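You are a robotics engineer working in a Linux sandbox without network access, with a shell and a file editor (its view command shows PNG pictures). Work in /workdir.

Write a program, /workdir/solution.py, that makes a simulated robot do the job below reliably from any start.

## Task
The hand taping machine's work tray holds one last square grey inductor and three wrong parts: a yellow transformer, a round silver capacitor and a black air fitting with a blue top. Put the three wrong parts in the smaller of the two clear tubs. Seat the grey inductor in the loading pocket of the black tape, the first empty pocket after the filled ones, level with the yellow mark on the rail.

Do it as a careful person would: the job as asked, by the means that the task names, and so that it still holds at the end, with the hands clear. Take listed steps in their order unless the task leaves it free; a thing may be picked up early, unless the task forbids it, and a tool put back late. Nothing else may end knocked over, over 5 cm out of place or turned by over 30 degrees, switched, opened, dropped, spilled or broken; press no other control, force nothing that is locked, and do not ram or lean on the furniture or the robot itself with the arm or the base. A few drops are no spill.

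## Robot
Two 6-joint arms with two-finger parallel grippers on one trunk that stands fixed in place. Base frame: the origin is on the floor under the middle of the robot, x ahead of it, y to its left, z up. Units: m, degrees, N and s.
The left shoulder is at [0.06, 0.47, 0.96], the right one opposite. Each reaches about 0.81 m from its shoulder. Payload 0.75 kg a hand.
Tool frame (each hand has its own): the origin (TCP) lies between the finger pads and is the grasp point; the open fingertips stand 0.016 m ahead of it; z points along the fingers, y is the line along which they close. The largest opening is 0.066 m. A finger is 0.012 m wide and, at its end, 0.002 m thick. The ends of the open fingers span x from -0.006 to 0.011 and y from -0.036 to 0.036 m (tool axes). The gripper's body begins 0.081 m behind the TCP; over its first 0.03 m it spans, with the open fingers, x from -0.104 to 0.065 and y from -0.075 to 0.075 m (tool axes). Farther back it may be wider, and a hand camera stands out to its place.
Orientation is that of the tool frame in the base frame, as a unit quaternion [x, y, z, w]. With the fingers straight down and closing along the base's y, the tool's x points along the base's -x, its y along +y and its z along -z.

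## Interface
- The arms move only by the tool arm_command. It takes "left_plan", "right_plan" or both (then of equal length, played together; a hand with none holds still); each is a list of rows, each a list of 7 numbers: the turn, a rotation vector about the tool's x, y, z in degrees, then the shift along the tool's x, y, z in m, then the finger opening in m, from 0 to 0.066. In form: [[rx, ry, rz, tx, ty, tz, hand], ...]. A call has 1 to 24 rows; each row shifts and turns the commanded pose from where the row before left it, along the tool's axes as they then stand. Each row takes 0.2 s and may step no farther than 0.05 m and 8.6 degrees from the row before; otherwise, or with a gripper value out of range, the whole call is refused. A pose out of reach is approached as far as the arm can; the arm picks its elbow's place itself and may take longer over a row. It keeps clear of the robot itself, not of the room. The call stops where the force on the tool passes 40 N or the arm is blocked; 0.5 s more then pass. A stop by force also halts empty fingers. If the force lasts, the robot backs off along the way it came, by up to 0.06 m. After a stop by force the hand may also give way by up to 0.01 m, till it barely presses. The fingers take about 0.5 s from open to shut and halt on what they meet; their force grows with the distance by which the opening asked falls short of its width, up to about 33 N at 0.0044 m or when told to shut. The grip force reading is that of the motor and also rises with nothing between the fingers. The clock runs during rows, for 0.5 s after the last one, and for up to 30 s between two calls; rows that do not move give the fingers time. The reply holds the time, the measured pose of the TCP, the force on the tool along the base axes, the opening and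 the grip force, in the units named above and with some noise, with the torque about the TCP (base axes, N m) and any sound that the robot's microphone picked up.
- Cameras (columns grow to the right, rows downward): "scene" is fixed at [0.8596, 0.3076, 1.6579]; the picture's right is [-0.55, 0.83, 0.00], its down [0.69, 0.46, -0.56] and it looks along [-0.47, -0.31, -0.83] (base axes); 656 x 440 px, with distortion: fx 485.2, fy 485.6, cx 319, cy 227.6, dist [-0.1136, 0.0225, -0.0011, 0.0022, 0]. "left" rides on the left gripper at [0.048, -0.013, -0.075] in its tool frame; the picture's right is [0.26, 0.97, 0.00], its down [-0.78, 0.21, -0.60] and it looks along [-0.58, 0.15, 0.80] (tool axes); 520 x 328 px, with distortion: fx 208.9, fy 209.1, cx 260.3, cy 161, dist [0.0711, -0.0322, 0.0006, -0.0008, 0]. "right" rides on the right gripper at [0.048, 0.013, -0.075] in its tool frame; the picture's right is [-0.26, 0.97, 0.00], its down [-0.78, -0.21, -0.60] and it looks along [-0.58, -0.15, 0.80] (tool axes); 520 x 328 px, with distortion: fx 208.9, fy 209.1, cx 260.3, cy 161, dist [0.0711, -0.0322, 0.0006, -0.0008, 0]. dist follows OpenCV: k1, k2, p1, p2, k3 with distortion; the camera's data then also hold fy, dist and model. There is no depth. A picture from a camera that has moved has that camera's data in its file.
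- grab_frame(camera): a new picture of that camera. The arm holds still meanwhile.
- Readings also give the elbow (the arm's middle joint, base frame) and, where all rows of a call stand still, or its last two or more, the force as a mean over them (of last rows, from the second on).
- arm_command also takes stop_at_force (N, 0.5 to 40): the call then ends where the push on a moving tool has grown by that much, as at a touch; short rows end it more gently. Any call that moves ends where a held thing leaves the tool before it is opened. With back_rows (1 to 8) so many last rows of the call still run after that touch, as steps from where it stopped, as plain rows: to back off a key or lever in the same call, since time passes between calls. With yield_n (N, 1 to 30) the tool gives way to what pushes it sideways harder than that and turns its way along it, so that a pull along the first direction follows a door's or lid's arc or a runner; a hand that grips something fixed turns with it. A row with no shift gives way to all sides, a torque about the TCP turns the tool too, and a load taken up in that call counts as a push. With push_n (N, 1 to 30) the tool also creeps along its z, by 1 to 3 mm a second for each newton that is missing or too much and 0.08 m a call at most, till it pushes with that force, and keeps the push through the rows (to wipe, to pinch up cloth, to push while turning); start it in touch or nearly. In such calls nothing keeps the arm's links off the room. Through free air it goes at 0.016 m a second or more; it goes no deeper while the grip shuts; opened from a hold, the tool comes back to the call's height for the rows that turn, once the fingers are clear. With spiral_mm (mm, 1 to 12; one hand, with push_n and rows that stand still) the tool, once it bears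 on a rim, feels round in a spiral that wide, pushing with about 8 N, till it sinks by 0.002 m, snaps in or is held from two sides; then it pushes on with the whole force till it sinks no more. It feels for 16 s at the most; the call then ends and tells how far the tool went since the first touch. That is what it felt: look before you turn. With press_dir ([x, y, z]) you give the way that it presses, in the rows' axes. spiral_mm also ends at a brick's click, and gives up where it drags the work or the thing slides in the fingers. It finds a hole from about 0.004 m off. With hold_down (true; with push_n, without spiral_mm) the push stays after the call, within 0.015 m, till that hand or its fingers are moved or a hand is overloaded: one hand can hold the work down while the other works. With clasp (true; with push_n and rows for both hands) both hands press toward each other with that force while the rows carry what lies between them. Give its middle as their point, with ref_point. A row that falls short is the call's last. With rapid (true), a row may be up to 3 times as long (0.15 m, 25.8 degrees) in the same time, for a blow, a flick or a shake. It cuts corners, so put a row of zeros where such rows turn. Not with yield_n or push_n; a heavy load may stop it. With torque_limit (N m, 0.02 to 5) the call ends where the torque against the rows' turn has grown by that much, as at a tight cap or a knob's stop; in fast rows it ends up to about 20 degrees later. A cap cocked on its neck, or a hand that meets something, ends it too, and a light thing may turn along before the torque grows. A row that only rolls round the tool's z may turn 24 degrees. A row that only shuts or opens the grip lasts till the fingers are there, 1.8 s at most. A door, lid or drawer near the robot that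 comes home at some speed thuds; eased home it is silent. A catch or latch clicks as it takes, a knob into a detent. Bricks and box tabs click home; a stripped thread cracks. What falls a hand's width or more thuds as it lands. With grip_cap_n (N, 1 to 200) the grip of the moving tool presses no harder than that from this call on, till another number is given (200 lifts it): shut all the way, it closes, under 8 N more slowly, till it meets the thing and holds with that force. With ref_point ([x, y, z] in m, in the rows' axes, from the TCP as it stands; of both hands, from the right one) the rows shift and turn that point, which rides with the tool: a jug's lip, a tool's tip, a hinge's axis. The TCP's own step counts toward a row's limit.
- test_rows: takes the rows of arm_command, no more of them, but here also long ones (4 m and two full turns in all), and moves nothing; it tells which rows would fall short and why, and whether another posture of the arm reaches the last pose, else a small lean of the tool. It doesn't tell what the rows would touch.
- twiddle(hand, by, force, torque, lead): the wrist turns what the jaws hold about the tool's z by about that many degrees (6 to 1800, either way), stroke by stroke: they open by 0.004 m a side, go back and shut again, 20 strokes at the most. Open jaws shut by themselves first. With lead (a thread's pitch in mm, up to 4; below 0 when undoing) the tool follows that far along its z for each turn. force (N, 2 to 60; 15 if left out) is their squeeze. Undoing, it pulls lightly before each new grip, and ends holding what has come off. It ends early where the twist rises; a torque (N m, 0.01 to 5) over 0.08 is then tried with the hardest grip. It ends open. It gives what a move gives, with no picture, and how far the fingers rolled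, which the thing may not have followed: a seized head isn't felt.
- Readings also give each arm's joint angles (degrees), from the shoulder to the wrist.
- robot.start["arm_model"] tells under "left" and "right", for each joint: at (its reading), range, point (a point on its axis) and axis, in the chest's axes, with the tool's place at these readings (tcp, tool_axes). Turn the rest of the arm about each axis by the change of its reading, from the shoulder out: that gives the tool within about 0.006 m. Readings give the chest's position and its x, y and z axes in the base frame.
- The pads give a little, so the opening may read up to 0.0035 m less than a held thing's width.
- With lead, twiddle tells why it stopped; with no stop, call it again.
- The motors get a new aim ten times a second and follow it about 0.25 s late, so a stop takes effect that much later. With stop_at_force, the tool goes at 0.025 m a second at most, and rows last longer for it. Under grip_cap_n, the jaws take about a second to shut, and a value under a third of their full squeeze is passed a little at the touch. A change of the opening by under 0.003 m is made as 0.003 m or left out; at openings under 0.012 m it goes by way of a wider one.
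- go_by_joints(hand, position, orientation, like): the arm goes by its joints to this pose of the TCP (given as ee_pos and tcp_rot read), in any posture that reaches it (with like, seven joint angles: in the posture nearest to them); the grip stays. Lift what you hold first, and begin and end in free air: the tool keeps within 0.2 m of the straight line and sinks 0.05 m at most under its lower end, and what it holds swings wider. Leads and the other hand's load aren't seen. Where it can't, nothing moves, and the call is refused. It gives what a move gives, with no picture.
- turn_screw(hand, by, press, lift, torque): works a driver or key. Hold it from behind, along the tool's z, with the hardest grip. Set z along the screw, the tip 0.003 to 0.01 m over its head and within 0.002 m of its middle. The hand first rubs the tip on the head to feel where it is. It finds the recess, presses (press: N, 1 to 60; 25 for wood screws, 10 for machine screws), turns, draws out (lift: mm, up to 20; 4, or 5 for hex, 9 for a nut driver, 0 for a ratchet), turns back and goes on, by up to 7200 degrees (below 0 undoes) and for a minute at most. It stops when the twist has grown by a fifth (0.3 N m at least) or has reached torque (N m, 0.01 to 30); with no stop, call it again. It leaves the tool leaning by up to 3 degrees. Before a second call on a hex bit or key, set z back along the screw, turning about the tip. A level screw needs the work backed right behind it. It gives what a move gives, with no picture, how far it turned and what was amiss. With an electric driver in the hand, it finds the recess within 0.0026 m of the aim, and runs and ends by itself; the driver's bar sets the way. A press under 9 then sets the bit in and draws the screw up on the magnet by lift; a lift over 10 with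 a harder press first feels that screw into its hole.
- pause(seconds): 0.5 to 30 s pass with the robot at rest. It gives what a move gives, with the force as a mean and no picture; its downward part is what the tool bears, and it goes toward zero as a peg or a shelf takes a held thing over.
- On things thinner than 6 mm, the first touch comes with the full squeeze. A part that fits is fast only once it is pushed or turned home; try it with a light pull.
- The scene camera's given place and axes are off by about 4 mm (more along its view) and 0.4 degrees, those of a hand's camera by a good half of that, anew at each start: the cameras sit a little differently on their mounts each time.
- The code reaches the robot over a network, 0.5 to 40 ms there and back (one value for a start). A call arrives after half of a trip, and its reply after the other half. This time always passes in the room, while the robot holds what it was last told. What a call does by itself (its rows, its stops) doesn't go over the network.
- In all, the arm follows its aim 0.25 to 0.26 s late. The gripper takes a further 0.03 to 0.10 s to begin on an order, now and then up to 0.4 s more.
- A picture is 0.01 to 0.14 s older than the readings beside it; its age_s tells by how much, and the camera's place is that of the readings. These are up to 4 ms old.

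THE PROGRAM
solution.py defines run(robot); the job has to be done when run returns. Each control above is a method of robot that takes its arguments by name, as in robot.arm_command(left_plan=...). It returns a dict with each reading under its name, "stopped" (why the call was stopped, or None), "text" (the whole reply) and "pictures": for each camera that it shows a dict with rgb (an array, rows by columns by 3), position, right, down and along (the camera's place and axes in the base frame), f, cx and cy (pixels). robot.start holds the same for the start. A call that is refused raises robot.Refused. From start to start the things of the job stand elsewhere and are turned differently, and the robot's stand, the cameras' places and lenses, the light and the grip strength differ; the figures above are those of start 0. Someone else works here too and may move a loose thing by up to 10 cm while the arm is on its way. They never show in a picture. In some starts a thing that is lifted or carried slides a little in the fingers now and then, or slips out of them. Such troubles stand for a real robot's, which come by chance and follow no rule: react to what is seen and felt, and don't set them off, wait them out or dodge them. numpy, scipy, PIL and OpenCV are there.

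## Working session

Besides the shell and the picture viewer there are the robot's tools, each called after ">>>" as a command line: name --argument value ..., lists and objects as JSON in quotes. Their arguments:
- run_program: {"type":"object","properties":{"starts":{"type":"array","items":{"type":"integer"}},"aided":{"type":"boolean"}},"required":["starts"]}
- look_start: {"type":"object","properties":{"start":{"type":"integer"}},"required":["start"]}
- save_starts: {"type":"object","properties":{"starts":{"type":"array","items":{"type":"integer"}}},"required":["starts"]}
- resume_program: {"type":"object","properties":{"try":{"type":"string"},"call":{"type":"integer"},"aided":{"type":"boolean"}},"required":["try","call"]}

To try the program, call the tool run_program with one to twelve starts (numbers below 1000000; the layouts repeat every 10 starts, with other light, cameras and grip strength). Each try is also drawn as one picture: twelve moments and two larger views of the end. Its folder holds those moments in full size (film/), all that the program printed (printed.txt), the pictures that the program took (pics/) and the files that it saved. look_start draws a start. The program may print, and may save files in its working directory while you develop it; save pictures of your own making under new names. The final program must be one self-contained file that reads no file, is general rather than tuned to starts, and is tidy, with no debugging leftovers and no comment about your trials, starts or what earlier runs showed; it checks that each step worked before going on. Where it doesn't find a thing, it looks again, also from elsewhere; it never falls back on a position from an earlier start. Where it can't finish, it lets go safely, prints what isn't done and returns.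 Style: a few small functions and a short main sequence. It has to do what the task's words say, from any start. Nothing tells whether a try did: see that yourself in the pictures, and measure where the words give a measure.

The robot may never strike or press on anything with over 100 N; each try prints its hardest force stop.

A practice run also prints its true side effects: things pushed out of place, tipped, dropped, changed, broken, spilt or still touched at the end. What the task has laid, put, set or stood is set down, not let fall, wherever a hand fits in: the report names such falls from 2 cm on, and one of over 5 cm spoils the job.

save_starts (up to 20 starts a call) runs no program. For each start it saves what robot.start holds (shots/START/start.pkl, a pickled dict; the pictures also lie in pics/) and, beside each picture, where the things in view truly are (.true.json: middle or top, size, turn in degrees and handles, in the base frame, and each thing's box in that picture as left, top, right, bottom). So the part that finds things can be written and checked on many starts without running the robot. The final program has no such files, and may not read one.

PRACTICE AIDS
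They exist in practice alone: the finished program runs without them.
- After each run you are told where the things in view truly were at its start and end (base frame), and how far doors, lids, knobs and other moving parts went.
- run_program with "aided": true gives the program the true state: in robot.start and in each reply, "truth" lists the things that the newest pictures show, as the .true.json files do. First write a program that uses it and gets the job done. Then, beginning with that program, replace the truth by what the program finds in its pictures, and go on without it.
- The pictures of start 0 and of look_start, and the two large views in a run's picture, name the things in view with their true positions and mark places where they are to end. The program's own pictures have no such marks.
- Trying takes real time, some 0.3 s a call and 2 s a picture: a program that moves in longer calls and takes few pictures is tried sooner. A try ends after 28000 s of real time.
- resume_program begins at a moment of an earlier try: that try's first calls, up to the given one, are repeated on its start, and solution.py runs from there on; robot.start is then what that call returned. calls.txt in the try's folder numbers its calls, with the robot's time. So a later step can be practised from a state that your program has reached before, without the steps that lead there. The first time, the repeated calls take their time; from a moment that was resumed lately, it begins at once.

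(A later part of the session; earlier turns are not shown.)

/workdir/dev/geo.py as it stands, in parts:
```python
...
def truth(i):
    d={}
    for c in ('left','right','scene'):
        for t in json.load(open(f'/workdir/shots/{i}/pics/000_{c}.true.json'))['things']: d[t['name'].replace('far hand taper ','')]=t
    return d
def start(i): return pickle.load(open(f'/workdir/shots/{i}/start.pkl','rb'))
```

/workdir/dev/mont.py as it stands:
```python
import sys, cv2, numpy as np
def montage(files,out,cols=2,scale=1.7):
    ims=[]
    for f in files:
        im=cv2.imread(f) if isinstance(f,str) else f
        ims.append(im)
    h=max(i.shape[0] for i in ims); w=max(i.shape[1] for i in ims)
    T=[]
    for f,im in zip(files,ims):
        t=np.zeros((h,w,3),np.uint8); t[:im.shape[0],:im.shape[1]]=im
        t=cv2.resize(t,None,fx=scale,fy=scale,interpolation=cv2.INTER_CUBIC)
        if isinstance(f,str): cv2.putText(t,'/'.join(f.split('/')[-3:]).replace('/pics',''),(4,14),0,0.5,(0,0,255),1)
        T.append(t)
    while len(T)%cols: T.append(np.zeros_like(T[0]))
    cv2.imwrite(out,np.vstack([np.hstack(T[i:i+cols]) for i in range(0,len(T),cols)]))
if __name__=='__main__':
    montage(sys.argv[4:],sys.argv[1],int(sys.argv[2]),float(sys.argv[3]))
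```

View /tmp/a.png

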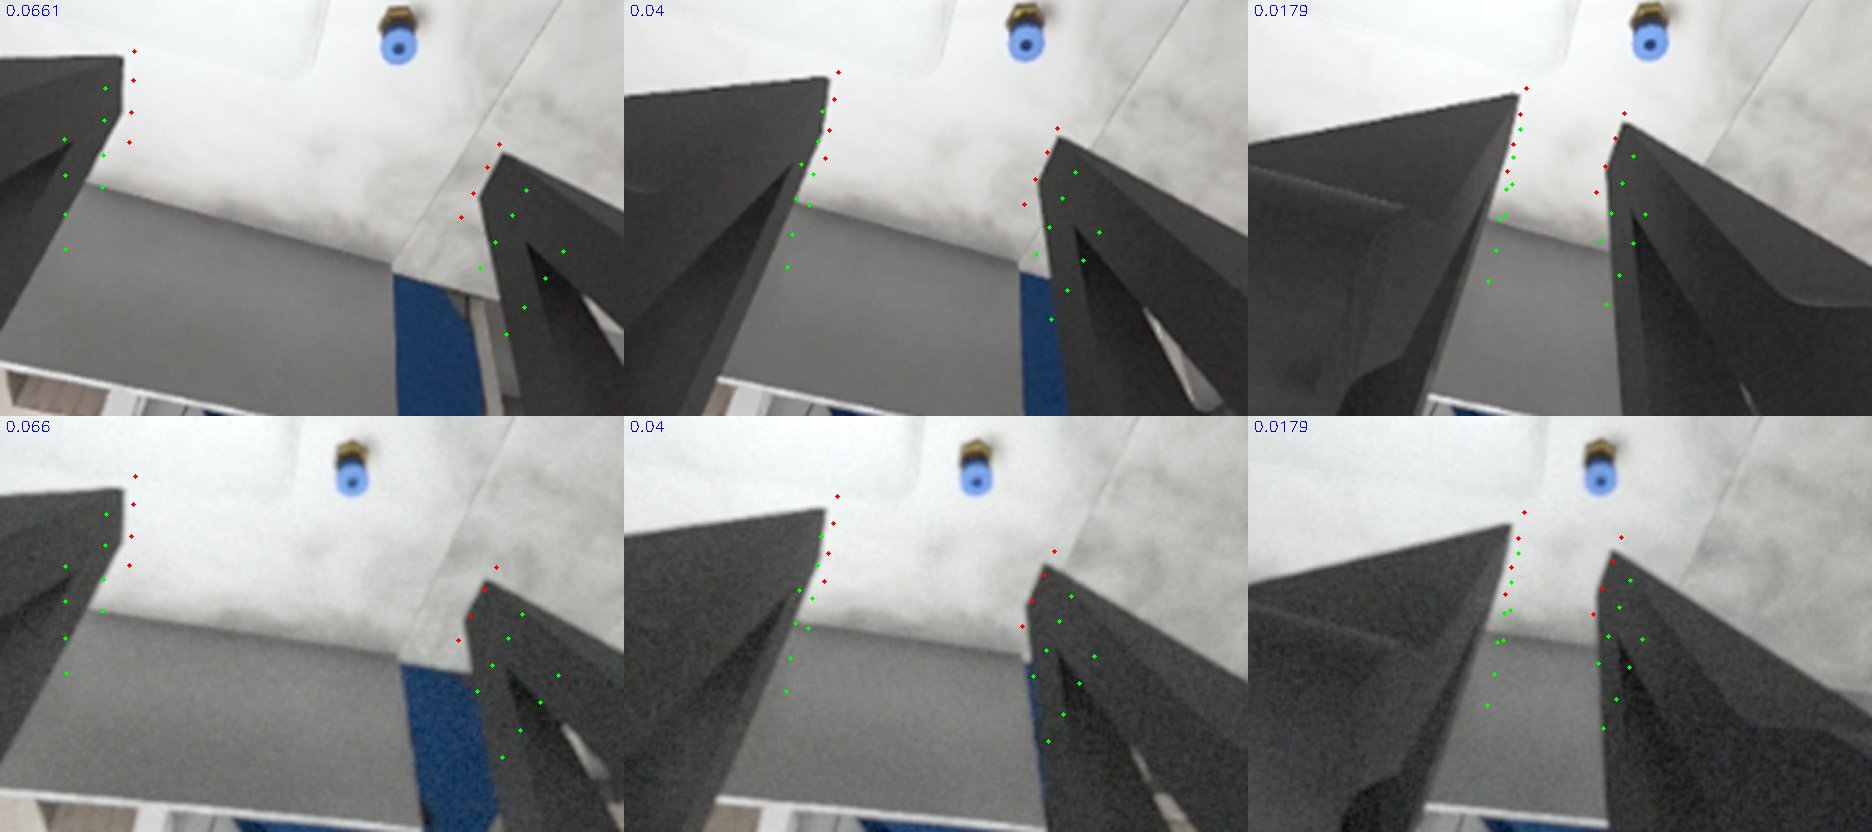

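```bash
cd /workdir; ls; ls dev runs; cat dev/geo.py dev/kin.py dev/armlib.py
```

```text
dev
pics
runs
shots
solution.py
start0
dev:
__pycache__
all.pkl
all2.pkl
armlib.py
ba0.py
edge.py
err.pkl
geo.py
kin.py
mont.py
t1.py
t2.py
t3.py
t4.py
t5.py
t6.py
t7.py
t8.py

runs:
002_start0
003_start6
004_start0
004_start1
004_start3
004_start8
004_start9
005_start2
005_start7
import numpy as np, cv2, pickle, json
from scipy.spatial.transform import Rotation as Rot
def axes(p):
    M=np.array([p['right'],p['down'],p['along']]).T
    u,s,vt=np.linalg.svd(M); return u@vt
def K(p): return np.array([[p['f'],0,p['cx']],[0,p['fy'],p['cy']],[0,0,1.]])
def proj(p,X,R=None,t=None):
    R=axes(p) if R is None else R; t=np.array(p['position']) if t is None else t
    c=(np.asarray(X,float)-t)@R
    x,y=c[...,0]/c[...,2],c[...,1]/c[...,2]; r2=x*x+y*y; k1,k2,p1,p2,_=p['dist']
    d=1+k1*r2+k2*r2*r2
    return np.stack([p['f']*(x*d+2*p1*x*y+p2*(r2+2*x*x))+p['cx'],p['fy']*(y*d+p1*(r2+2*y*y)+2*p2*x*y)+p['cy']],-1)
def ray(p,uv,R=None):
    R=axes(p) if R is None else R
    n=cv2.undistortPointsIter(np.asarray(uv,float).reshape(-1,1,2),K(p),np.array(p['dist'],float),None,None,(3,30,1e-9)).reshape(-1,2)
    return np.c_[n,np.ones(len(n))]@R.T
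def onplane(p,uv,z,R=None,t=None):
    d=ray(p,uv,R); t=np.array(p['position']) if t is None else t
    return t+d*((z-t[2])/d[:,2:])
def ortho(p,z,x0,x1,y0,y1,res=0.001,R=None,t=None):
    X,Y=np.meshgrid(np.arange(x0,x1,res),np.arange(y0,y1,res),indexing='ij')
    uv=proj(p,np.stack([X,Y,np.full_like(X,z)],-1),R,t).astype(np.float32)
    return cv2.remap(p['rgb'],uv[...,0],uv[...,1],cv2.INTER_CUBIC)
def truth(i):
    d={}
    for c in ('left','right','scene'):
        for t in json.load(open(f'/workdir/shots/{i}/pics/000_{c}.true.json'))['things']: d[t['name'].replace('far hand taper ','')]=t
    return d
def start(i): return pickle.load(open(f'/workdir/shots/{i}/start.pkl','rb'))
import numpy as np
from scipy.spatial.transform import Rotation as Rot
J=[0,1,3,4,5,6]
class Kin:
    def __init__(s,start,side):
        m=start['arm_model'][side]; c=np.array([0,0,0.96])
        s.at=np.radians(m['at'])[J]; s.pt=np.array(m['point'])[J]+c; s.ax=np.array(m['axis'])[J]; s.ax/=np.linalg.norm(s.ax,axis=1)[:,None]
        s.tcp=np.array(m['tcp'])+c; u,_,vt=np.linalg.svd(np.array(m['tool_axes']).T); s.R=u@vt; s.range=np.radians(m['range'])[J]
    def fk(s,q):
        R=np.eye(3); t=np.zeros(3); A=[];P=[]
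        for a,p,d in zip(s.ax,s.pt,q-s.at):
            A.append(R@a); P.append(R@p+t)
            Q=Rot.from_rotvec(a*d).as_matrix(); t=t+R@(p-Q@p); R=R@Q
        p=R@s.tcp+t; A=np.array(A);P=np.array(P)
        return p,R@s.R,np.vstack([np.cross(A,p-P).T,A.T])
    def ik(s,p,R,q):
        q=q.copy()
        for i in range(30):
            p1,R1,Jc=s.fk(q); e=np.r_[p-p1,Rot.from_matrix(R@R1.T).as_rotvec()]
            if np.abs(e).max()<1e-7: break
            q+=np.linalg.solve(Jc.T@Jc+1e-7*np.eye(6),Jc.T@e)
        return q
import pickle, os, sys
import numpy as np
from scipy.spatial.transform import Rotation as Rot
LOG=[]
def tool(yaw, tilt, lean=0, roll=0):
    R0=np.diag([-1.,1,-1])
    return Rot.from_euler('ZYX',[yaw,-tilt,lean],degrees=True).as_matrix()@R0@Rot.from_euler('z',roll,degrees=True).as_matrix()
class Arm:
    def __init__(s,robot,side):
        s.robot,s.side=robot,side
        s.r=robot.start
        s.p=np.array(s.r[side+'_ee_pos']); s.R=Rot.from_quat(s.r[side+'_tcp_rot']).as_matrix(); s.w=0.066
    def meas(s):
        return np.array(s.r[s.side+'_ee_pos']), Rot.from_quat(s.r[s.side+'_tcp_rot']).as_matrix()
    def go(s,p,R=None,w=None,step=0.04,quiet=False,hold=0,**kw):
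        p=np.array(p,float); R=s.R if R is None else R
        if w is not None: s.w=w
        rv=Rot.from_matrix(s.R.T@R).as_rotvec()
        n=int(max(1,np.ceil(np.linalg.norm(p-s.p)/step),np.ceil(np.degrees(np.linalg.norm(rv))/8)))
        rows=[]
        for i in range(n):
            Ri=s.R@Rot.from_rotvec(rv*i/n).as_matrix()
            rows.append([*np.degrees(rv/n),*(Ri.T@(p-s.p)/n),s.w])
        rows+=[[0]*6+[s.w]]*hold
        rows=[[float(v) for v in r] for r in rows]
        for i in range(0,len(rows),24):
            s.r=s.robot.arm_command(**{s.side+'_plan':rows[i:i+24]},**kw)
        s.p,s.R=p,R
        mp,mR=s.meas()
        if not quiet: print(s.side,'t',s.r['time'],'cmd',p.round(4),'err',((mp-p)*1000).round(1),np.degrees(Rot.from_matrix(mR@R.T).as_rotvec()).round(2),'F',s.r[s.side+'_ft_force'],s.r['stopped'], s.r[s.side+'_joint angles'],s.r[s.side+'_width'])
        LOG.append(('move',s.side,p,R,s.r))
    def look(s,cam=None):
        r=s.robot.grab_frame(camera=cam or s.side)
        LOG.append(('look',cam or s.side,s.p,s.R,r,s.r))
        return r
def save(robot):
    pickle.dump(LOG,open('log.pkl','wb')); pickle.dump(robot.start,open('start.pkl','wb'))
```

```bash
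cd /workdir; cat dev/edge.py; cat solution.py; cat shots/0/pics/*scene*.true.json | head -100
```

```text
from geo import *
from scipy.ndimage import map_coordinates
from scipy.optimize import least_squares
np.set_printoptions(linewidth=200,suppress=True,precision=4)
M0=dict(pitch=.036,zF=.814,hF=.009,tx=.0225,tz=.818,tx2=.0225,tz2=.818,rx=.0365,rz=.818,x0=.06,z0=.796,x1=.32,x2=.32,y0=-.33,y0b=-.33,y0t=-.33,y1=.2,y1w=.2,wz=.925,wz2=.925,wx=.16)
def segs(m):
    S=[]
    for k in range(1,10):
        c=np.array([0,k*m['pitch'],m['zF']]); h=m['hF']; g=h*.55
        S+=[('Fa',c+[-g,-h,0],c+[g,-h,0],3),('Fb',c+[h,-g,0],c+[h,g,0],3),('Fc',c+[g,h,0],c+[-g,h,0],3),('Fd',c+[-h,g,0],c+[-h,-g,0],3)]
    T=.796; x0,x1,y0,y1,wz,wx=[m[k] for k in('x0','x1','y0','y1','wz','wx')]
    S+=[('tapefar',[m['tx'],.33,m['tz']],[m['tx'],-.3,m['tz']],50),('tapenear',[-m['tx2'],-.3,m['tz2']],[-m['tx2'],.33,m['tz2']],50),('rail',[m['rx'],-.3,m['rz']],[m['rx'],.33,m['rz']],50),
        ('traynear',[x0,.2,m['z0']],[x0,-.33,m['z0']],50),('trayright',[.06,y0,T],[.16,y0,T],20),('rbase',[.16,m['y0b'],T],[.32,m['y0b'],T],20),('fbase',[x1,-.33,T],[x1,.2,T],40),
        ('ftop',[m['x2'],.2,wz],[m['x2'],-.33,wz],40),('rtop',[.32,m['y0t'],m['wz2']],[.16,m['y0t'],m['wz2']],20),('rend',[wx,m['y0t'],.92],[wx,m['y0t'],T],15),('fend',[m['x2'],m['y1w'],.92],[m['x2'],m['y1w'],T],15),('trayleft',[.32,y1,T],[.06,y1,T],20)]
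    X=[];D=[];N=[]
    for n,a,b,c in S:
        a,b=np.array(a,float),np.array(b,float)
        f=(np.arange(c)+.5)/c if c>3 else np.linspace(0,1,c)
        X.append(a+f[:,None]*(b-a)); D.append(np.tile((b-a)/np.linalg.norm(b-a),(c,1))); N+=[n]*c
    return np.vstack(X),np.vstack(D),np.array(N)
def finger_pts(w,s):
    return np.array([[x,s*(w/2+y),z] for x,y,z in [(-.004,0,.017),(.011,0,.017),(-.004,.004,.017),(.011,.004,.017),(-.034,0,-.05),(-.034,.028,-.05),(.02,0,-.03),(.02,.025,-.03),(.03,0,-.045),(.03,.028,-.045)]])
def finger_mask(pic,p,R,w):
    m=np.zeros(pic['rgb'].shape[:2],np.uint8); q=dict(pic,dist=np.zeros(5))
    for s in(-1,1): cv2.fillConvexPoly(m,cv2.convexHull(proj(q,finger_pts(w,s)@R.T+p).astype(np.int32)),1)
    return cv2.dilate(m,np.ones((15,15),np.uint8))>0
class Shot:
    def __init__(s,pic,reading,side,P):
        s.pic=pic; s.side=side; s.P=np.array([P[0],P[1],0.]); s.reading=reading
        g=pic['rgb'].astype(np.float32).mean(2); s.g=g
        if side=='scene':
            s.tcp=np.array([P[0]+.1,P[1],.8]); s.mask=np.zeros(g.shape,bool)
        else:
            s.tcp=np.array(reading[side+'_ee_pos']); s.Rt=Rot.from_quat(reading[side+'_tcp_rot']).as_matrix(); s.w=reading[side+'_width']
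            s.mask=finger_mask(pic,s.tcp,s.Rt,s.w)
        s.R0=axes(pic); s.t0=np.array(pic['position']); s.v=np.zeros(6); s.cache={}
    def cam(s,v):
        Q=Rot.from_rotvec(v[:3]).as_matrix(); return Q@s.R0,s.tcp+Q@(s.t0-s.tcp)+v[3:]
    def proj(s,X,v=None):
        R,t=s.cam(s.v if v is None else v); return proj(s.pic,X+s.P,R,t)
    def grad(s,sig):
        if sig not in s.cache:
            b=cv2.GaussianBlur(s.g,(0,0),sig); gy,gx=np.gradient(b); gx[s.mask]=0; gy[s.mask]=0; s.cache[sig]=(gx*sig*2.5,gy*sig*2.5)
        return s.cache[sig]
    def normals(s,X,D,v=None):
        uv=s.proj(X,v); d=s.proj(X+D*1e-3,v)-uv; d/=np.linalg.norm(d,axis=1)[:,None]
        R,t=s.cam(s.v if v is None else v); c=(X+s.P-t)@R
        ok=(c[:,2]>.02)&(np.hypot(c[:,0],c[:,1])<1.5*c[:,2])
        return uv,np.c_[d[:,1],-d[:,0]],ok
    def coarse(s,X,D,span=8,step=1.):
        uv,n,ok=s.normals(X,D); gx,gy=s.grad(2.5); h,w=gx.shape
        uv,n,X=uv[ok],n[ok],X[ok]
        Jc=np.stack([(s.proj(X,s.v+np.eye(6)[i]*1e-3)-uv)/1e-3 for i in range(3)],-1)
        a=np.radians(np.arange(-span,span+.01,step)); G=np.stack(np.meshgrid(a,a,a),-1).reshape(-1,3)
        U=np.rint(uv[None]+np.einsum('pij,gj->gpi',Jc,G)).astype(int)
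        ins=(U[...,0]>=0)&(U[...,0]<w)&(U[...,1]>=0)&(U[...,1]<h); U=U*ins[...,None]
        r=(gx[U[...,1],U[...,0]]*n[:,0]+gy[U[...,1],U[...,0]]*n[:,1])*ins
        sc=np.tanh(r/30).sum(1); s.v=s.v+np.r_[G[sc.argmax()],0,0,0]; return sc.max()
    def match(s,X,D,rad,thr=12):
        uv,n,ok=s.normals(X,D); gx,gy=s.grad(.8); o=np.arange(-rad,rad+.01,.25)
        U=uv[:,None]+n[:,None]*o[:,None]; c=[U[...,1],U[...,0]]
        r=map_coordinates(gx,c,order=1)*n[:,:1]+map_coordinates(gy,c,order=1)*n[:,1:]
        k=r.argmax(1); best=r.max(1)
        wgt=np.maximum(r-.6*best[:,None],0)*(np.abs(o-o[k][:,None])<=1.5); off=(wgt*o).sum(1)/(wgt.sum(1)+1e-9)
        h,w=gx.shape
        vis=ok&(uv[:,0]>3)&(uv[:,0]<w-4)&(uv[:,1]>3)&(uv[:,1]<h-4)
        vis[vis]&=~s.mask[uv[vis,1].astype(int),uv[vis,0].astype(int)]
        good=vis&(best>thr)&(k>0)&(k<len(o)-1)
        s.vis=vis; s.best=best
        return good,uv+n*off[:,None],n
    def refine(s,X,D,rads=(7,5,3,2.5),prior=None):
        for rad in rads:
            good,tgt,n=s.match(X,D,rad)
            for it in range(4):
                uv=s.proj(X[good]); e=((tgt[good]-uv)*n[good]).sum(1)
                Jc=np.stack([((s.proj(X[good],s.v+np.eye(6)[i]*1e-4)-uv)*n[good]).sum(1)/1e-4 for i in range(6)],-1)
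                w=1/(1+(e/(rad/5))**2); Wp=np.diag(1/np.array([.1]*3+[.004]*3)**2)
                H=Jc.T@(Jc*w[:,None]); s.v=s.v+np.linalg.solve(H+Wp,Jc.T@(w*e)-Wp@s.v)
        s.good,s.tgt,s.n,s.H,s.e=good,tgt,n,H,e
        return (np.abs(e)<1).sum(),s.vis.sum()
    def draw(s,X,scale=2):
        im=cv2.resize(s.pic['rgb'][...,::-1],None,fx=scale,fy=scale,interpolation=cv2.INTER_CUBIC)
        uv=(s.proj(X)+.5)*scale-.5
        for p,v,g in zip(uv,s.vis,s.good):
            if v: cv2.circle(im,tuple(int(x) for x in p.round()),1,(0,255,0) if g else (0,0,255),-1)
        return im
def load(run):
    L=pickle.load(open(f'/workdir/runs/{run}/log.pkl','rb')); P=truth(int(run.split('start')[1])%10)['loading pocket']['top']
    return [Shot(l[4]['pictures'][l[1]],l[5],l[1],P) for l in L if l[0]=='look' and l[1]!='scene']
import sys; sys.path.insert(0,'/workdir/dev')
from armlib import *
from kin import *
np.set_printoptions(linewidth=200,suppress=True)
UP=np.radians([.15,.55,.5,.1,.25,.35]); DN=np.radians([-.15,-1.5,-.5,-.3,-.35,-.25])
class JArm(Arm):
    def __init__(s,robot,side):
        super().__init__(robot,side); s.k=Kin(robot.start,side); s.lead=np.zeros(6); s.dir=np.zeros(6)
    def q(s):
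        p,R=s.meas(); return s.k.ik(p,R,np.radians(s.r[s.side+'_joint angles'])[J])
    def send(s,qs,hold=0):
        rows=[]
        for q in qs:
            p,R,_=s.k.fk(q); rows.append([*np.degrees(Rot.from_matrix(s.R.T@R).as_rotvec()),*(s.R.T@(p-s.p)),s.w]); s.p,s.R=p,R
        rows+=[[0]*6+[s.w]]*hold
        for i in range(0,len(rows),24): s.r=s.robot.arm_command(**{s.side+'_plan':[[float(v) for v in r] for r in rows[i:i+24]]})
        s.qc=qs[-1]
    def move(s,p,R,step=.02,tries=3):
        p=np.array(p); p0,R0=s.meas(); q=s.q(); rv=Rot.from_matrix(R0.T@R).as_rotvec()
        n=int(max(1,np.ceil(np.linalg.norm(p-p0)/step),np.ceil(np.degrees(np.linalg.norm(rv))/4))); qs=[]
        lead=s.k.ik(s.p,s.R,q)-q; ref=q.copy()
        for f in np.arange(1,n+1)/n:
            q=s.k.ik(p0+f*(p-p0),R0@Rot.from_rotvec(rv*f).as_matrix(),q); d=q-ref; mv=np.abs(d)>.0015
            new=np.where(mv,np.sign(d),s.dir); lead=np.where(new!=s.dir,np.where(new>0,UP,DN),lead); s.dir=new; ref=np.where(mv,q,ref)
            qs.append(q+lead)
        s.send(qs,1); out=[]
        for t in range(tries+1):
            e=q-s.q(); out.append(((s.meas()[0]-p)*1000).round(1).tolist())
            if t==tries or np.linalg.norm(s.meas()[0]-p)<.0007: break
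            mv=np.abs(e)>.0012; rev=mv&(np.sign(e)!=s.dir); s.dir=np.where(mv,np.sign(e),s.dir)
            s.send([np.where(rev,q+np.where(e>0,UP,DN),s.qc+e*mv)],1)
        print(s.side,p.round(3),out,np.degrees(s.qc-s.q()).round(2),s.dir)
def run(robot):
    L,Rr=JArm(robot,'left'),JArm(robot,'right')
    P=[np.array(t['top']) for t in robot.start['truth'] if 'pocket' in t['name']][0]
    try:
        for arm,y,yaw in ((L,P[1]+0.1,0),(Rr,P[1]-0.2,30)):
            x=P[0]+0.15; T=tool(yaw,10)
            arm.move([x-.03,y,.98],T,tries=0)
            for w in (.066,.04,.018):
                arm.w=w; arm.send([arm.qc],3); arm.look()
            arm.w=.04
            arm.move([x,y,.93],T); arm.move([x,y,.90],T); arm.move([x+.003,y+.002,.89],T); arm.move([x,y+.002,.89],T)
            a=arm.meas()[0]; arm.r=robot.pause(seconds=3); print('creep',(arm.meas()[0]-a)*1000)
            T=tool(yaw,35); arm.move([x+.05,y,.95],T); arm.move([x+.06,y,.91],T); arm.move([x+.062,y-.003,.90],T); arm.move([x+.062,y-.003,.903],T)
            a=arm.meas()[0]; arm.r=robot.pause(seconds=3); print('creep',(arm.meas()[0]-a)*1000)
            arm.move([.3,.3 if arm is L else -.3,1.03],tool(0,0),tries=0)
    finally:
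        save(robot)
{"time_s": 0.0, "things": [{"name": "transformer", "centre": [0.495, -0.035, 0.803], "size": [0.022, 0.018, 0.015], "yaw": 8.0, "tilt": 0, "foot_top_z": [0.796, 0.811], "box": [276, 256, 289, 270]}, {"name": "far hand taper reject tub", "centre": [0.616, -0.064, 0.826], "size": [0.16, 0.11, 0.06], "yaw": -106.0, "tilt": 0, "foot_top_z": [0.796, 0.856], "box": [184, 246, 276, 343]}, {"name": "capacitor", "centre": [0.462, -0.103, 0.804], "size": [0.017, 0.017, 0.017], "yaw": -44.0, "tilt": 0, "foot_top_z": [0.796, 0.813], "box": [261, 230, 270, 241]}, {"name": "air fitting", "centre": [0.59, 0.289, 0.807], "size": [0.018, 0.018, 0.022], "yaw": -19.0, "tilt": 0, "foot_top_z": [0.796, 0.818], "box": [395, 382, 407, 395]}, {"name": "inductor", "centre": [0.542, 0.101, 0.807], "size": [0.018, 0.018, 0.014], "yaw": -84.0, "tilt": 0, "foot_top_z": [0.8, 0.814], "box": [320, 307, 332, 320]}, {"name": "far hand taper loading pocket", "top": [0.39, 0.16, 0.802], "size": [0.03, 0.03], "yaw": -90.0}, {"name": "inductor feed tub", "centre": [0.514, 0.16, 0.818], "size": [0.2, 0.135, 0.045], "yaw": -86.0, "tilt": 0, "foot_top_z": [0.796, 0.841], "box": [298, 261, 425, 369]}, {"name": "far hand taper feed button", "centre": [0.308, -0.01, 0.778], "handles": [[0.308, -0.01, 0.782]], "moves": "slides", "axis": [0.0, 0.0, -1.0], "now": -0.0, "shut_open": [0.0, 0.004], "box": [335, 207, 347, 218]}]}
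```

View /workdir/start0/pics/000_scene.png

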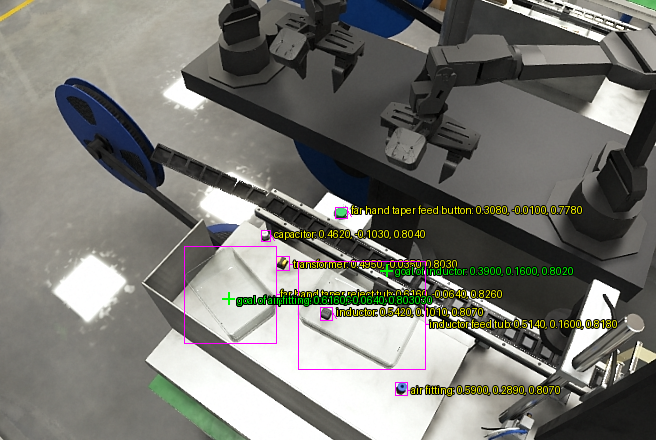

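```bash
cd /workdir; cat > dev/lay.py <<'E'
from geo import *
for i in range(10):
    t=truth(i); P=np.array(t['loading pocket']['top'])
    print(i,'P',P[:2],*[f"{k[:6]} ({v['centre'][0]:.3f},{v['centre'][1]:.3f}|{v['yaw']:.0f})" for k,v in sorted(t.items()) if 'centre' in v and 'button' not in k])
E
python3 dev/lay.py; ls runs/004_start0 runs/004_start0/pics | head -30; python3 - <<'E'
import sys; sys.path.insert(0,'/workdir/dev')
from geo import *
s=start(0)
print({k:(v if k not in('pictures','text') else '...') for k,v in s.items()})
E
```

```text
0 P [0.39 0.16] air fi (0.590,0.289|-19) capaci (0.462,-0.103|-44) induct (0.542,0.101|-84) induct (0.514,0.160|-86) reject (0.616,-0.064|-106) transf (0.495,-0.035|8)
1 P [0.39 0.16] air fi (0.582,0.326|-136) capaci (0.473,-0.100|108) induct (0.579,0.122|-84) induct (0.550,0.180|-86) reject (0.620,-0.007|-177) transf (0.501,0.029|107)
2 P [0.39 0.11] air fi (0.555,0.247|-68) capaci (0.462,-0.105|113) induct (0.542,0.051|-84) induct (0.513,0.110|-86) reject (0.611,-0.136|171) transf (0.494,-0.148|-127)
runs/004_start0:
calls.txt
film
film.png
log.pkl
pics
printed.txt
solution.py
start.pkl

runs/004_start0/pics:
000_left.json
000_left.png
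000_right.json
000_right.png
000_scene.json
000_scene.png
003_left.json
003_left.png
005_left.json
005_left.png
008_left.json
008_left.png
010_left.json
010_left.png
012_left.json
012_left.png
014_left.json
014_left.png
017_left.json
{'stopped': None, 'text': '...', 'time': 0.0, 'left_ee_pos': [0.32, 0.1521, 1.0425], 'left_tcp_rot': [0.0, 1.0, 0.004, -0.004], 'left_ft_force': [0.8, -0.4, 0.1], 'left_torque': [-0.03, -0.01, 0.0], 'left_width': 0.0659, 'left_gripper_force': 0.1, 'left_joint angles': [50.7, 10.5, 0.0, 79.9, 0.0, 90.3, 50.7], 'left_elbow': [0.1321, 0.3822, 1.2439], 'right_ee_pos': [0.2765, -0.0872, 1.094], 'right_tcp_rot': [0.0, 1.0, -0.006, -0.003], 'right_ft_force': [0.7, -0.1, 0.1], 'right_torque': [-0.01, 0.02, -0.01], 'right_width': 0.0659, 'right_gripper_force': 0.1, 'right_joint angles': [60.5, 18.2, 0.0, 58.9, 0.0, 103.7, 60.4], 'right_elbow': [0.1341, -0.339, 1.2262], 'chest position': [0.0002, -0.0002, 0.9599], 'chest axes': [[1.0, -0.0002, 0.0], [0.0002, 1.0, 0.0], [0.0, 0.0, 1.0]], 'pictures': '...', 'arm_model': {'left': {'at': [50.71, 10.48, 0.0, 79.9, 0.01, 90.31, 50.67], 'range': [[-175.0, 175.0], [-104.0, 70.0], [0.0, 0.0], [2.0, 178.0], [-175.0, 175.0], [-105.0, 126.0], [-175.0, 175.0]], 'point': [[0.06, 0.47, -0.048], [0.06, 0.47, 0.0], [0.06, 0.47, 0.0], [0.1316, 0.3825, 0.2842], [0.2583, 0.2277, 0.2829], [0.3216, 0.1503, 0.2822], [0.3208, 0.1512, 0.1775]], 'axis': [[0.0, 0.0, -1.0], [0.774, 0.6332, 0.0], [0.0, 0.0, 0.0], [0.774, 0.6332, 0.0], [-0.6332, 0.774, 0.0066], [0.774, 0.6332, -0.0002], [0.0078, -0.0091, 0.9999]], 'slides': [False, False, False, False, False, False, False], 'tcp': [0.3201, 0.1521, 0.0825], 'tool_axes': [[-1.0, 0.0, 0.007], [0.0001, 1.0, 0.0091], [-0.007, 0.0091, -0.9999]]}, 'right': {'at': [60.51, 18.17, 0.0, 58.89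, 0.02, 103.71, 60.42], 'range': [[-175.0, 175.0], [-104.0, 70.0], [0.0, 0.0], [2.0, 178.0], [-175.0, 175.0], [-105.0, 126.0], [-175.0, 175.0]], 'point': [[0.06, -0.47, -0.0481], [0.06, -0.47, 0.0], [0.06, -0.47, 0.0], [0.1339, -0.3393, 0.2665], [0.2299, -0.1696, 0.3112], [0.2779, -0.0848, 0.3336], [0.2771, -0.086, 0.2289]], 'axis': [[0.0, 0.0, 1.0], [-0.8704, 0.4923, 0.0], [0.0, 0.0, 0.0], [-0.8704, 0.4923, 0.0], [0.4798, 0.8483, 0.2239], [-0.8704, 0.4923, 0.0004], [-0.007, -0.0116, -0.9999]], 'slides': [False, False, False, False, False, False, False], 'tcp': [0.2766, -0.0871, 0.1339], 'tool_axes': [[-1.0, -0.0007, 0.0062], [-0.0008, 0.9999, -0.0116], [-0.0062, -0.0116, -0.9999]]}}}Traceback (most recent call last):
  File "/workdir/dev/lay.py", line 4, in <module>
    print(i,'P',P[:2],*[f"{k[:6]} ({v['centre'][0]:.3f},{v['centre'][1]:.3f}|{v['yaw']:.0f})" for k,v in sorted(t.items()) if 'centre' in v and 'button' not in k])
                                                                              ~^^^^^^^
KeyError: 'yaw'
```

```bash
cd /workdir; python3 dev/mont.py /tmp/m.png 3 1 $(ls runs/004_start0/pics/*left.png | sed -n '2p;4p;6p;8p;10p;12p') $(ls runs/004_start0/pics/*right.png | sed -n '2p;5p;8p')
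```

```text
(no output)
```

View /tmp/m.png

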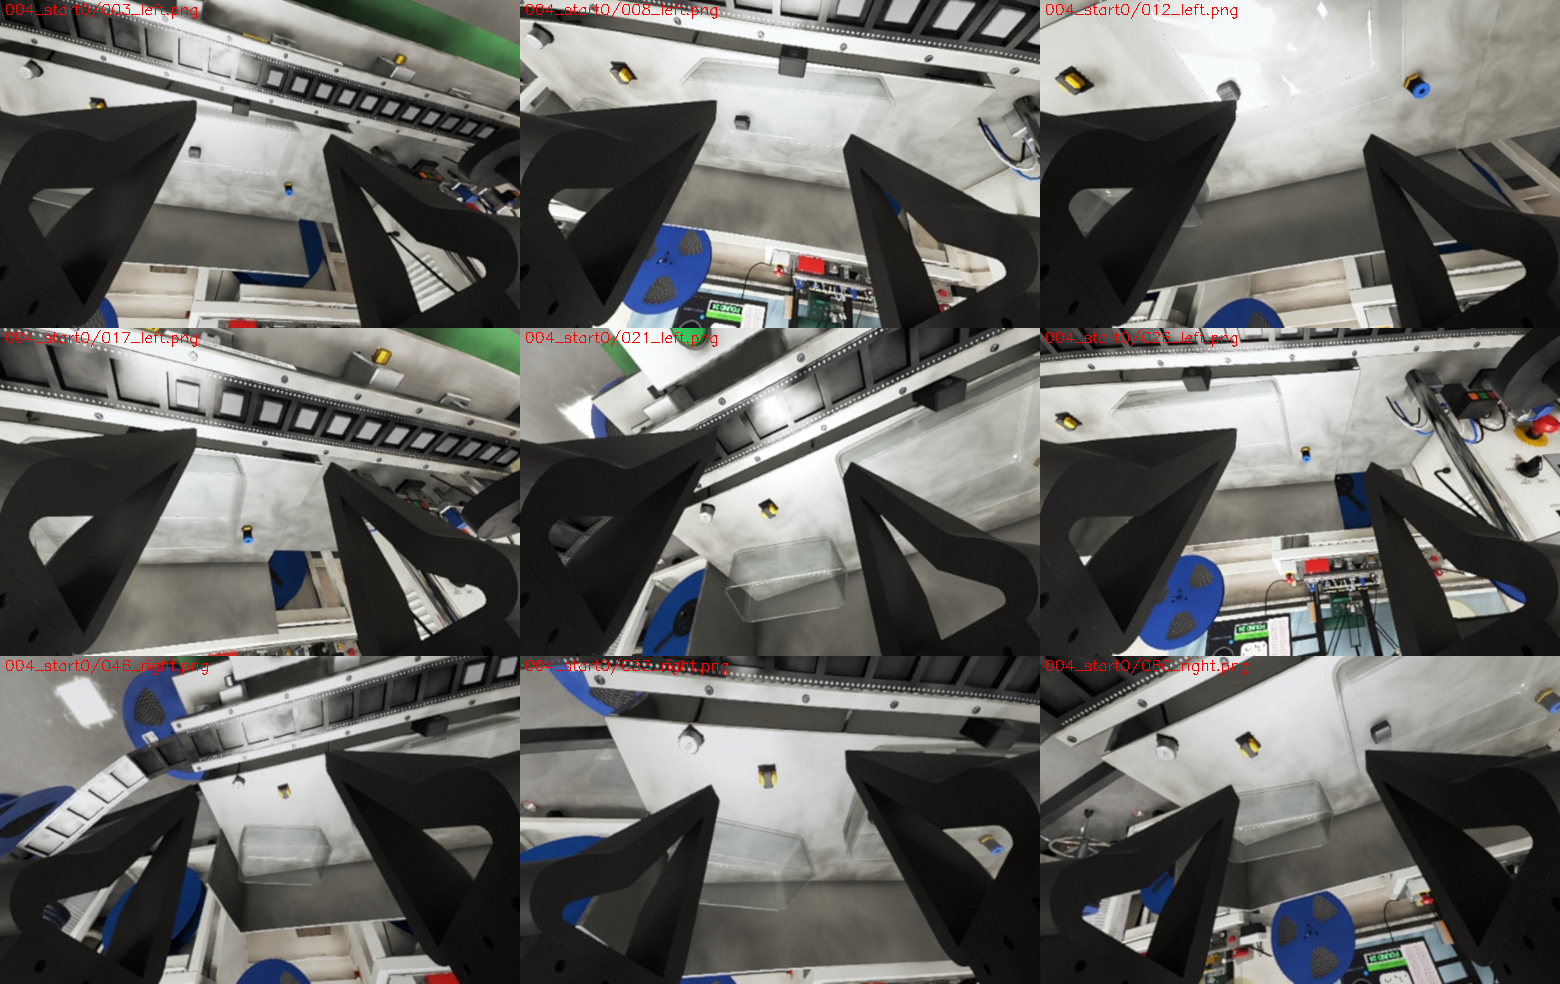

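```bash
cd /workdir; sed -i "s/v\['yaw'\]:.0f/v.get('yaw',0):.0f/" dev/lay.py; python3 dev/lay.py; cat runs/004_start0/calls.txt | head -12; cat runs/005_start2/printed.txt | cut -c1-330
```

```text
0 P [0.39 0.16] air fi (0.590,0.289|-19) capaci (0.462,-0.103|-44) induct (0.542,0.101|-84) induct (0.514,0.160|-86) reject (0.616,-0.064|-106) transf (0.495,-0.035|8)
1 P [0.39 0.16] air fi (0.582,0.326|-136) capaci (0.473,-0.100|108) induct (0.579,0.122|-84) induct (0.550,0.180|-86) reject (0.620,-0.007|-177) transf (0.501,0.029|107)
2 P [0.39 0.11] air fi (0.555,0.247|-68) capaci (0.462,-0.105|113) induct (0.542,0.051|-84) induct (0.513,0.110|-86) reject (0.611,-0.136|171) transf (0.494,-0.148|-127)
3 P [0.39 0.16] air fi (0.470,0.342|99) capaci (0.522,-0.061|-128) induct (0.579,0.143|-84) induct (0.550,0.201|-86) narrow (0.459,-0.580|90) reject (0.635,-0.024|-93) supply (0.467,-0.580|0) transf (0.480,-0.081|47)
4 P [0.39 0.11] air fi (0.582,0.303|-89) capaci (0.468,-0.098|102) induct (0.542,0.052|-84) induct (0.513,0.110|-86) reject (0.610,-0.084|165) transf (0.468,-0.037|87)
5 P [0.39 0.11] air fi (0.539,0.251|79) capaci (0.521,-0.188|-78) induct (0.549,0.052|-84) induct (0.520,0.110|-86) reject (0.605,-0.115|-93) transf (0.519,-0.078|87)
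6 P [0.39 0.11] air fi (0.562,0.295|82) capaci (0.490,-0.073|-96) induct (0.579,0.086|-84) induct (0.550,0.144|-86) reject (0.635,-0.081|-93) transf (0.541,-0.126|129)
7 P [0.39 0.16] air fi (0.576,0.291|64) capaci (0.467,-0.079|-70) induct (0.550,0.102|-84) induct (0.521,0.160|-86) narrow (0.459,-0.580|90) reject (0.606,-0.065|-93) supply (0.467,-0.580|0) transf (0.516,-0.004|-81)
8 P [0.44 0.06] air fi (0.618,0.224|21) capaci (0.580,-0.183|-56) induct (0.629,0.034|-84) induct (0.600,0.093|-86) reject (0.671,-0.140|84) transf (0.537,-0.078|70)
9 P [0.39 0.11] air fi (0.458,0.291|100) capaci (0.465,0.013|-42) induct (0.579,0.094|-84) induct (0.550,0.152|-86) reject (0.646,-0.104|84) transf (0.471,-0.109|-61)
1 1.8 s arm_command
2 2.7 s arm_command
3 2.7 s grab_frame
4 4.0 s arm_command
5 4.0 s grab_frame
6 5.6 s arm_command
7 5.6 s grab_frame
8 7.1 s arm_command
9 7.2 s grab_frame
10 8.7 s arm_command
11 8.7 s grab_frame
12 10.5 s arm_command
left [0.51 0.21 0.98] [[0.4, 0.2, -1.6]] [ 0.    0.48 -0.68 -0.6  -0.07  0.04] [-1.  1. -1. -1. -1. -1.]
left [0.54 0.21 0.93] [[-1.1, -0.0, 0.2], [1.0, -0.9, 0.7], [2.4, 0.1, -0.8], [-2.3, -0.1, -2.5]] [ 0.16 -1.99  0.75 -0.33 -0.22  0.52] [ 1. -1.  1.  1.  1.  1.]
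left [0.54 0.21 0.9 ] [[-1.8, -0.2, -1.7], [-0.9, 0.7, -1.6], [1.1, -0.3, -0.3], [-1.3, -1.7, -0.1]] [ 0.09 -1.75 -0.18 -0.37 -0.21  0.53] [ 1. -1. -1.  1.  1.  1.]
left [0.543 0.212 0.89 ] [[0.0, 0.4, -0.5]] [-0.03  0.65  0.23 -0.55 -0.05  0.17] [-1.  1.  1. -1. -1. -1.]
left [0.54  0.212 0.89 ] [[0.2, 0.4, -1.7], [0.4, -0.4, 0.2]] [ 0.21 -1.79  0.46 -0.65 -0.11  0.06] [ 1. -1.  1. -1. -1. -1.]
creep [-0.5  0.   0.3]
left [0.59 0.21 0.95] [[-0.6, 0.5, -1.0], [-0.3, -0.2, -0.6]] [ 0.17 -1.71  0.18 -0.77 -0.17  0.16] [ 1. -1.  1. -1. -1.  1.]
left [0.6  0.21 0.91] [[1.4, -0.5, 0.4], [0.5, 1.1, -2.7], [-0.5, 1.7, -3.8], [-2.3, -1.1, -1.9]] [ 0.19 -1.99 -0.34 -0.76  0.02  0.43] [ 1. -1. -1.  1.  1. -1.]
left [0.602 0.207 0.9  ] [[-1.7, -0.9, -2.6], [1.6, -0.6, 1.9], [0.8, -0.1, -0.7], [-0.6, 0.1, -0.5]] [-0.06 -1.64 -0.36 -0.61 -0.03  0.35] [-1. -1. -1.  1.  1. -1.]
left [0.602 0.207 0.903] [[-0.6, -0.5, -2.3], [0.1, -0.6, 0.4], [-1.6, -1.6, 0.9], [0.1, -0.7, 0.8]] [-0.03 -1.75  0.49 -1.01 -0.1   0.51] [-1. -1.  1. -1. -1.  1.]
creep [-0.3  0.5  0.2]
left [0.3  0.3  1.03] [[-1.5, 1.9, 5.2]] [ 0.75 -0.42  0.13 -0.58  0.26  0.8 ] [ 1. -1.  1.  1.  1.  1.]
right [ 0.51 -0.09  0.98] [[-0.7, -0.5, -0.9]] [-0.04  0.41 -0.37 -0.26 -0.11 -0.39] [-1.  1. -1.  1.  1. -1.]
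right [ 0.54 -0.09  0.93] [[-0.5, 1.5, 0.2], [2.1, 1.8, 13.2], [-0.1, -1.1, -11.4], [1.9, -0.3, 6.3]] [ 0.28 -3.42  1.96 -0.6  -1.07  0.09] [ 1. -1. -1. -1.  1. -1.]
Traceback (most recent call last):
  File "solution.py", line 43, in run
    arm.move([x,y,.93],T); arm.move([x,y,.90],T); arm.move([x+.003,y+.002,.89],T); arm.move([x,y+.002,.89],T)
                           ~~~~~~~~^^^^^^^^^^^^^
  File "solution.py", line 31, in move
    s.send([np.where(rev,q+np.where(e>0,UP,DN),s.qc+e*mv)],1)
    ~~~~~~^^^^^^^^^^^^^^^^^^^^^^^^^^^^^^^^^^^^^^^^^^^^^^^^^^^
  File "solution.py", line 16, in send
    for i in range(0,len(rows),24): s.r=s.robot.arm_command(**{s.side+'_plan':[[float(v) for v in r] for r in rows[i:i+24]]})
                                        ~~~~~~~~~~~~~~~~~~~^^^^^^^^^^^^^^^^^^^^^^^^^^^^^^^^^^^^^^^^^^^^^^^^^^^^^^^^^^^^^^^^^^
Refused: row 1 steps farther than a row can; nothing moved
```

```bash
cd /workdir; python3 dev/mont.py /tmp/m.png 3 0.8 $(for i in 1 2 3 4 5 6 7 8 9; do echo shots/$i/pics/000_scene.png; done)
```

```text
(no output)
```

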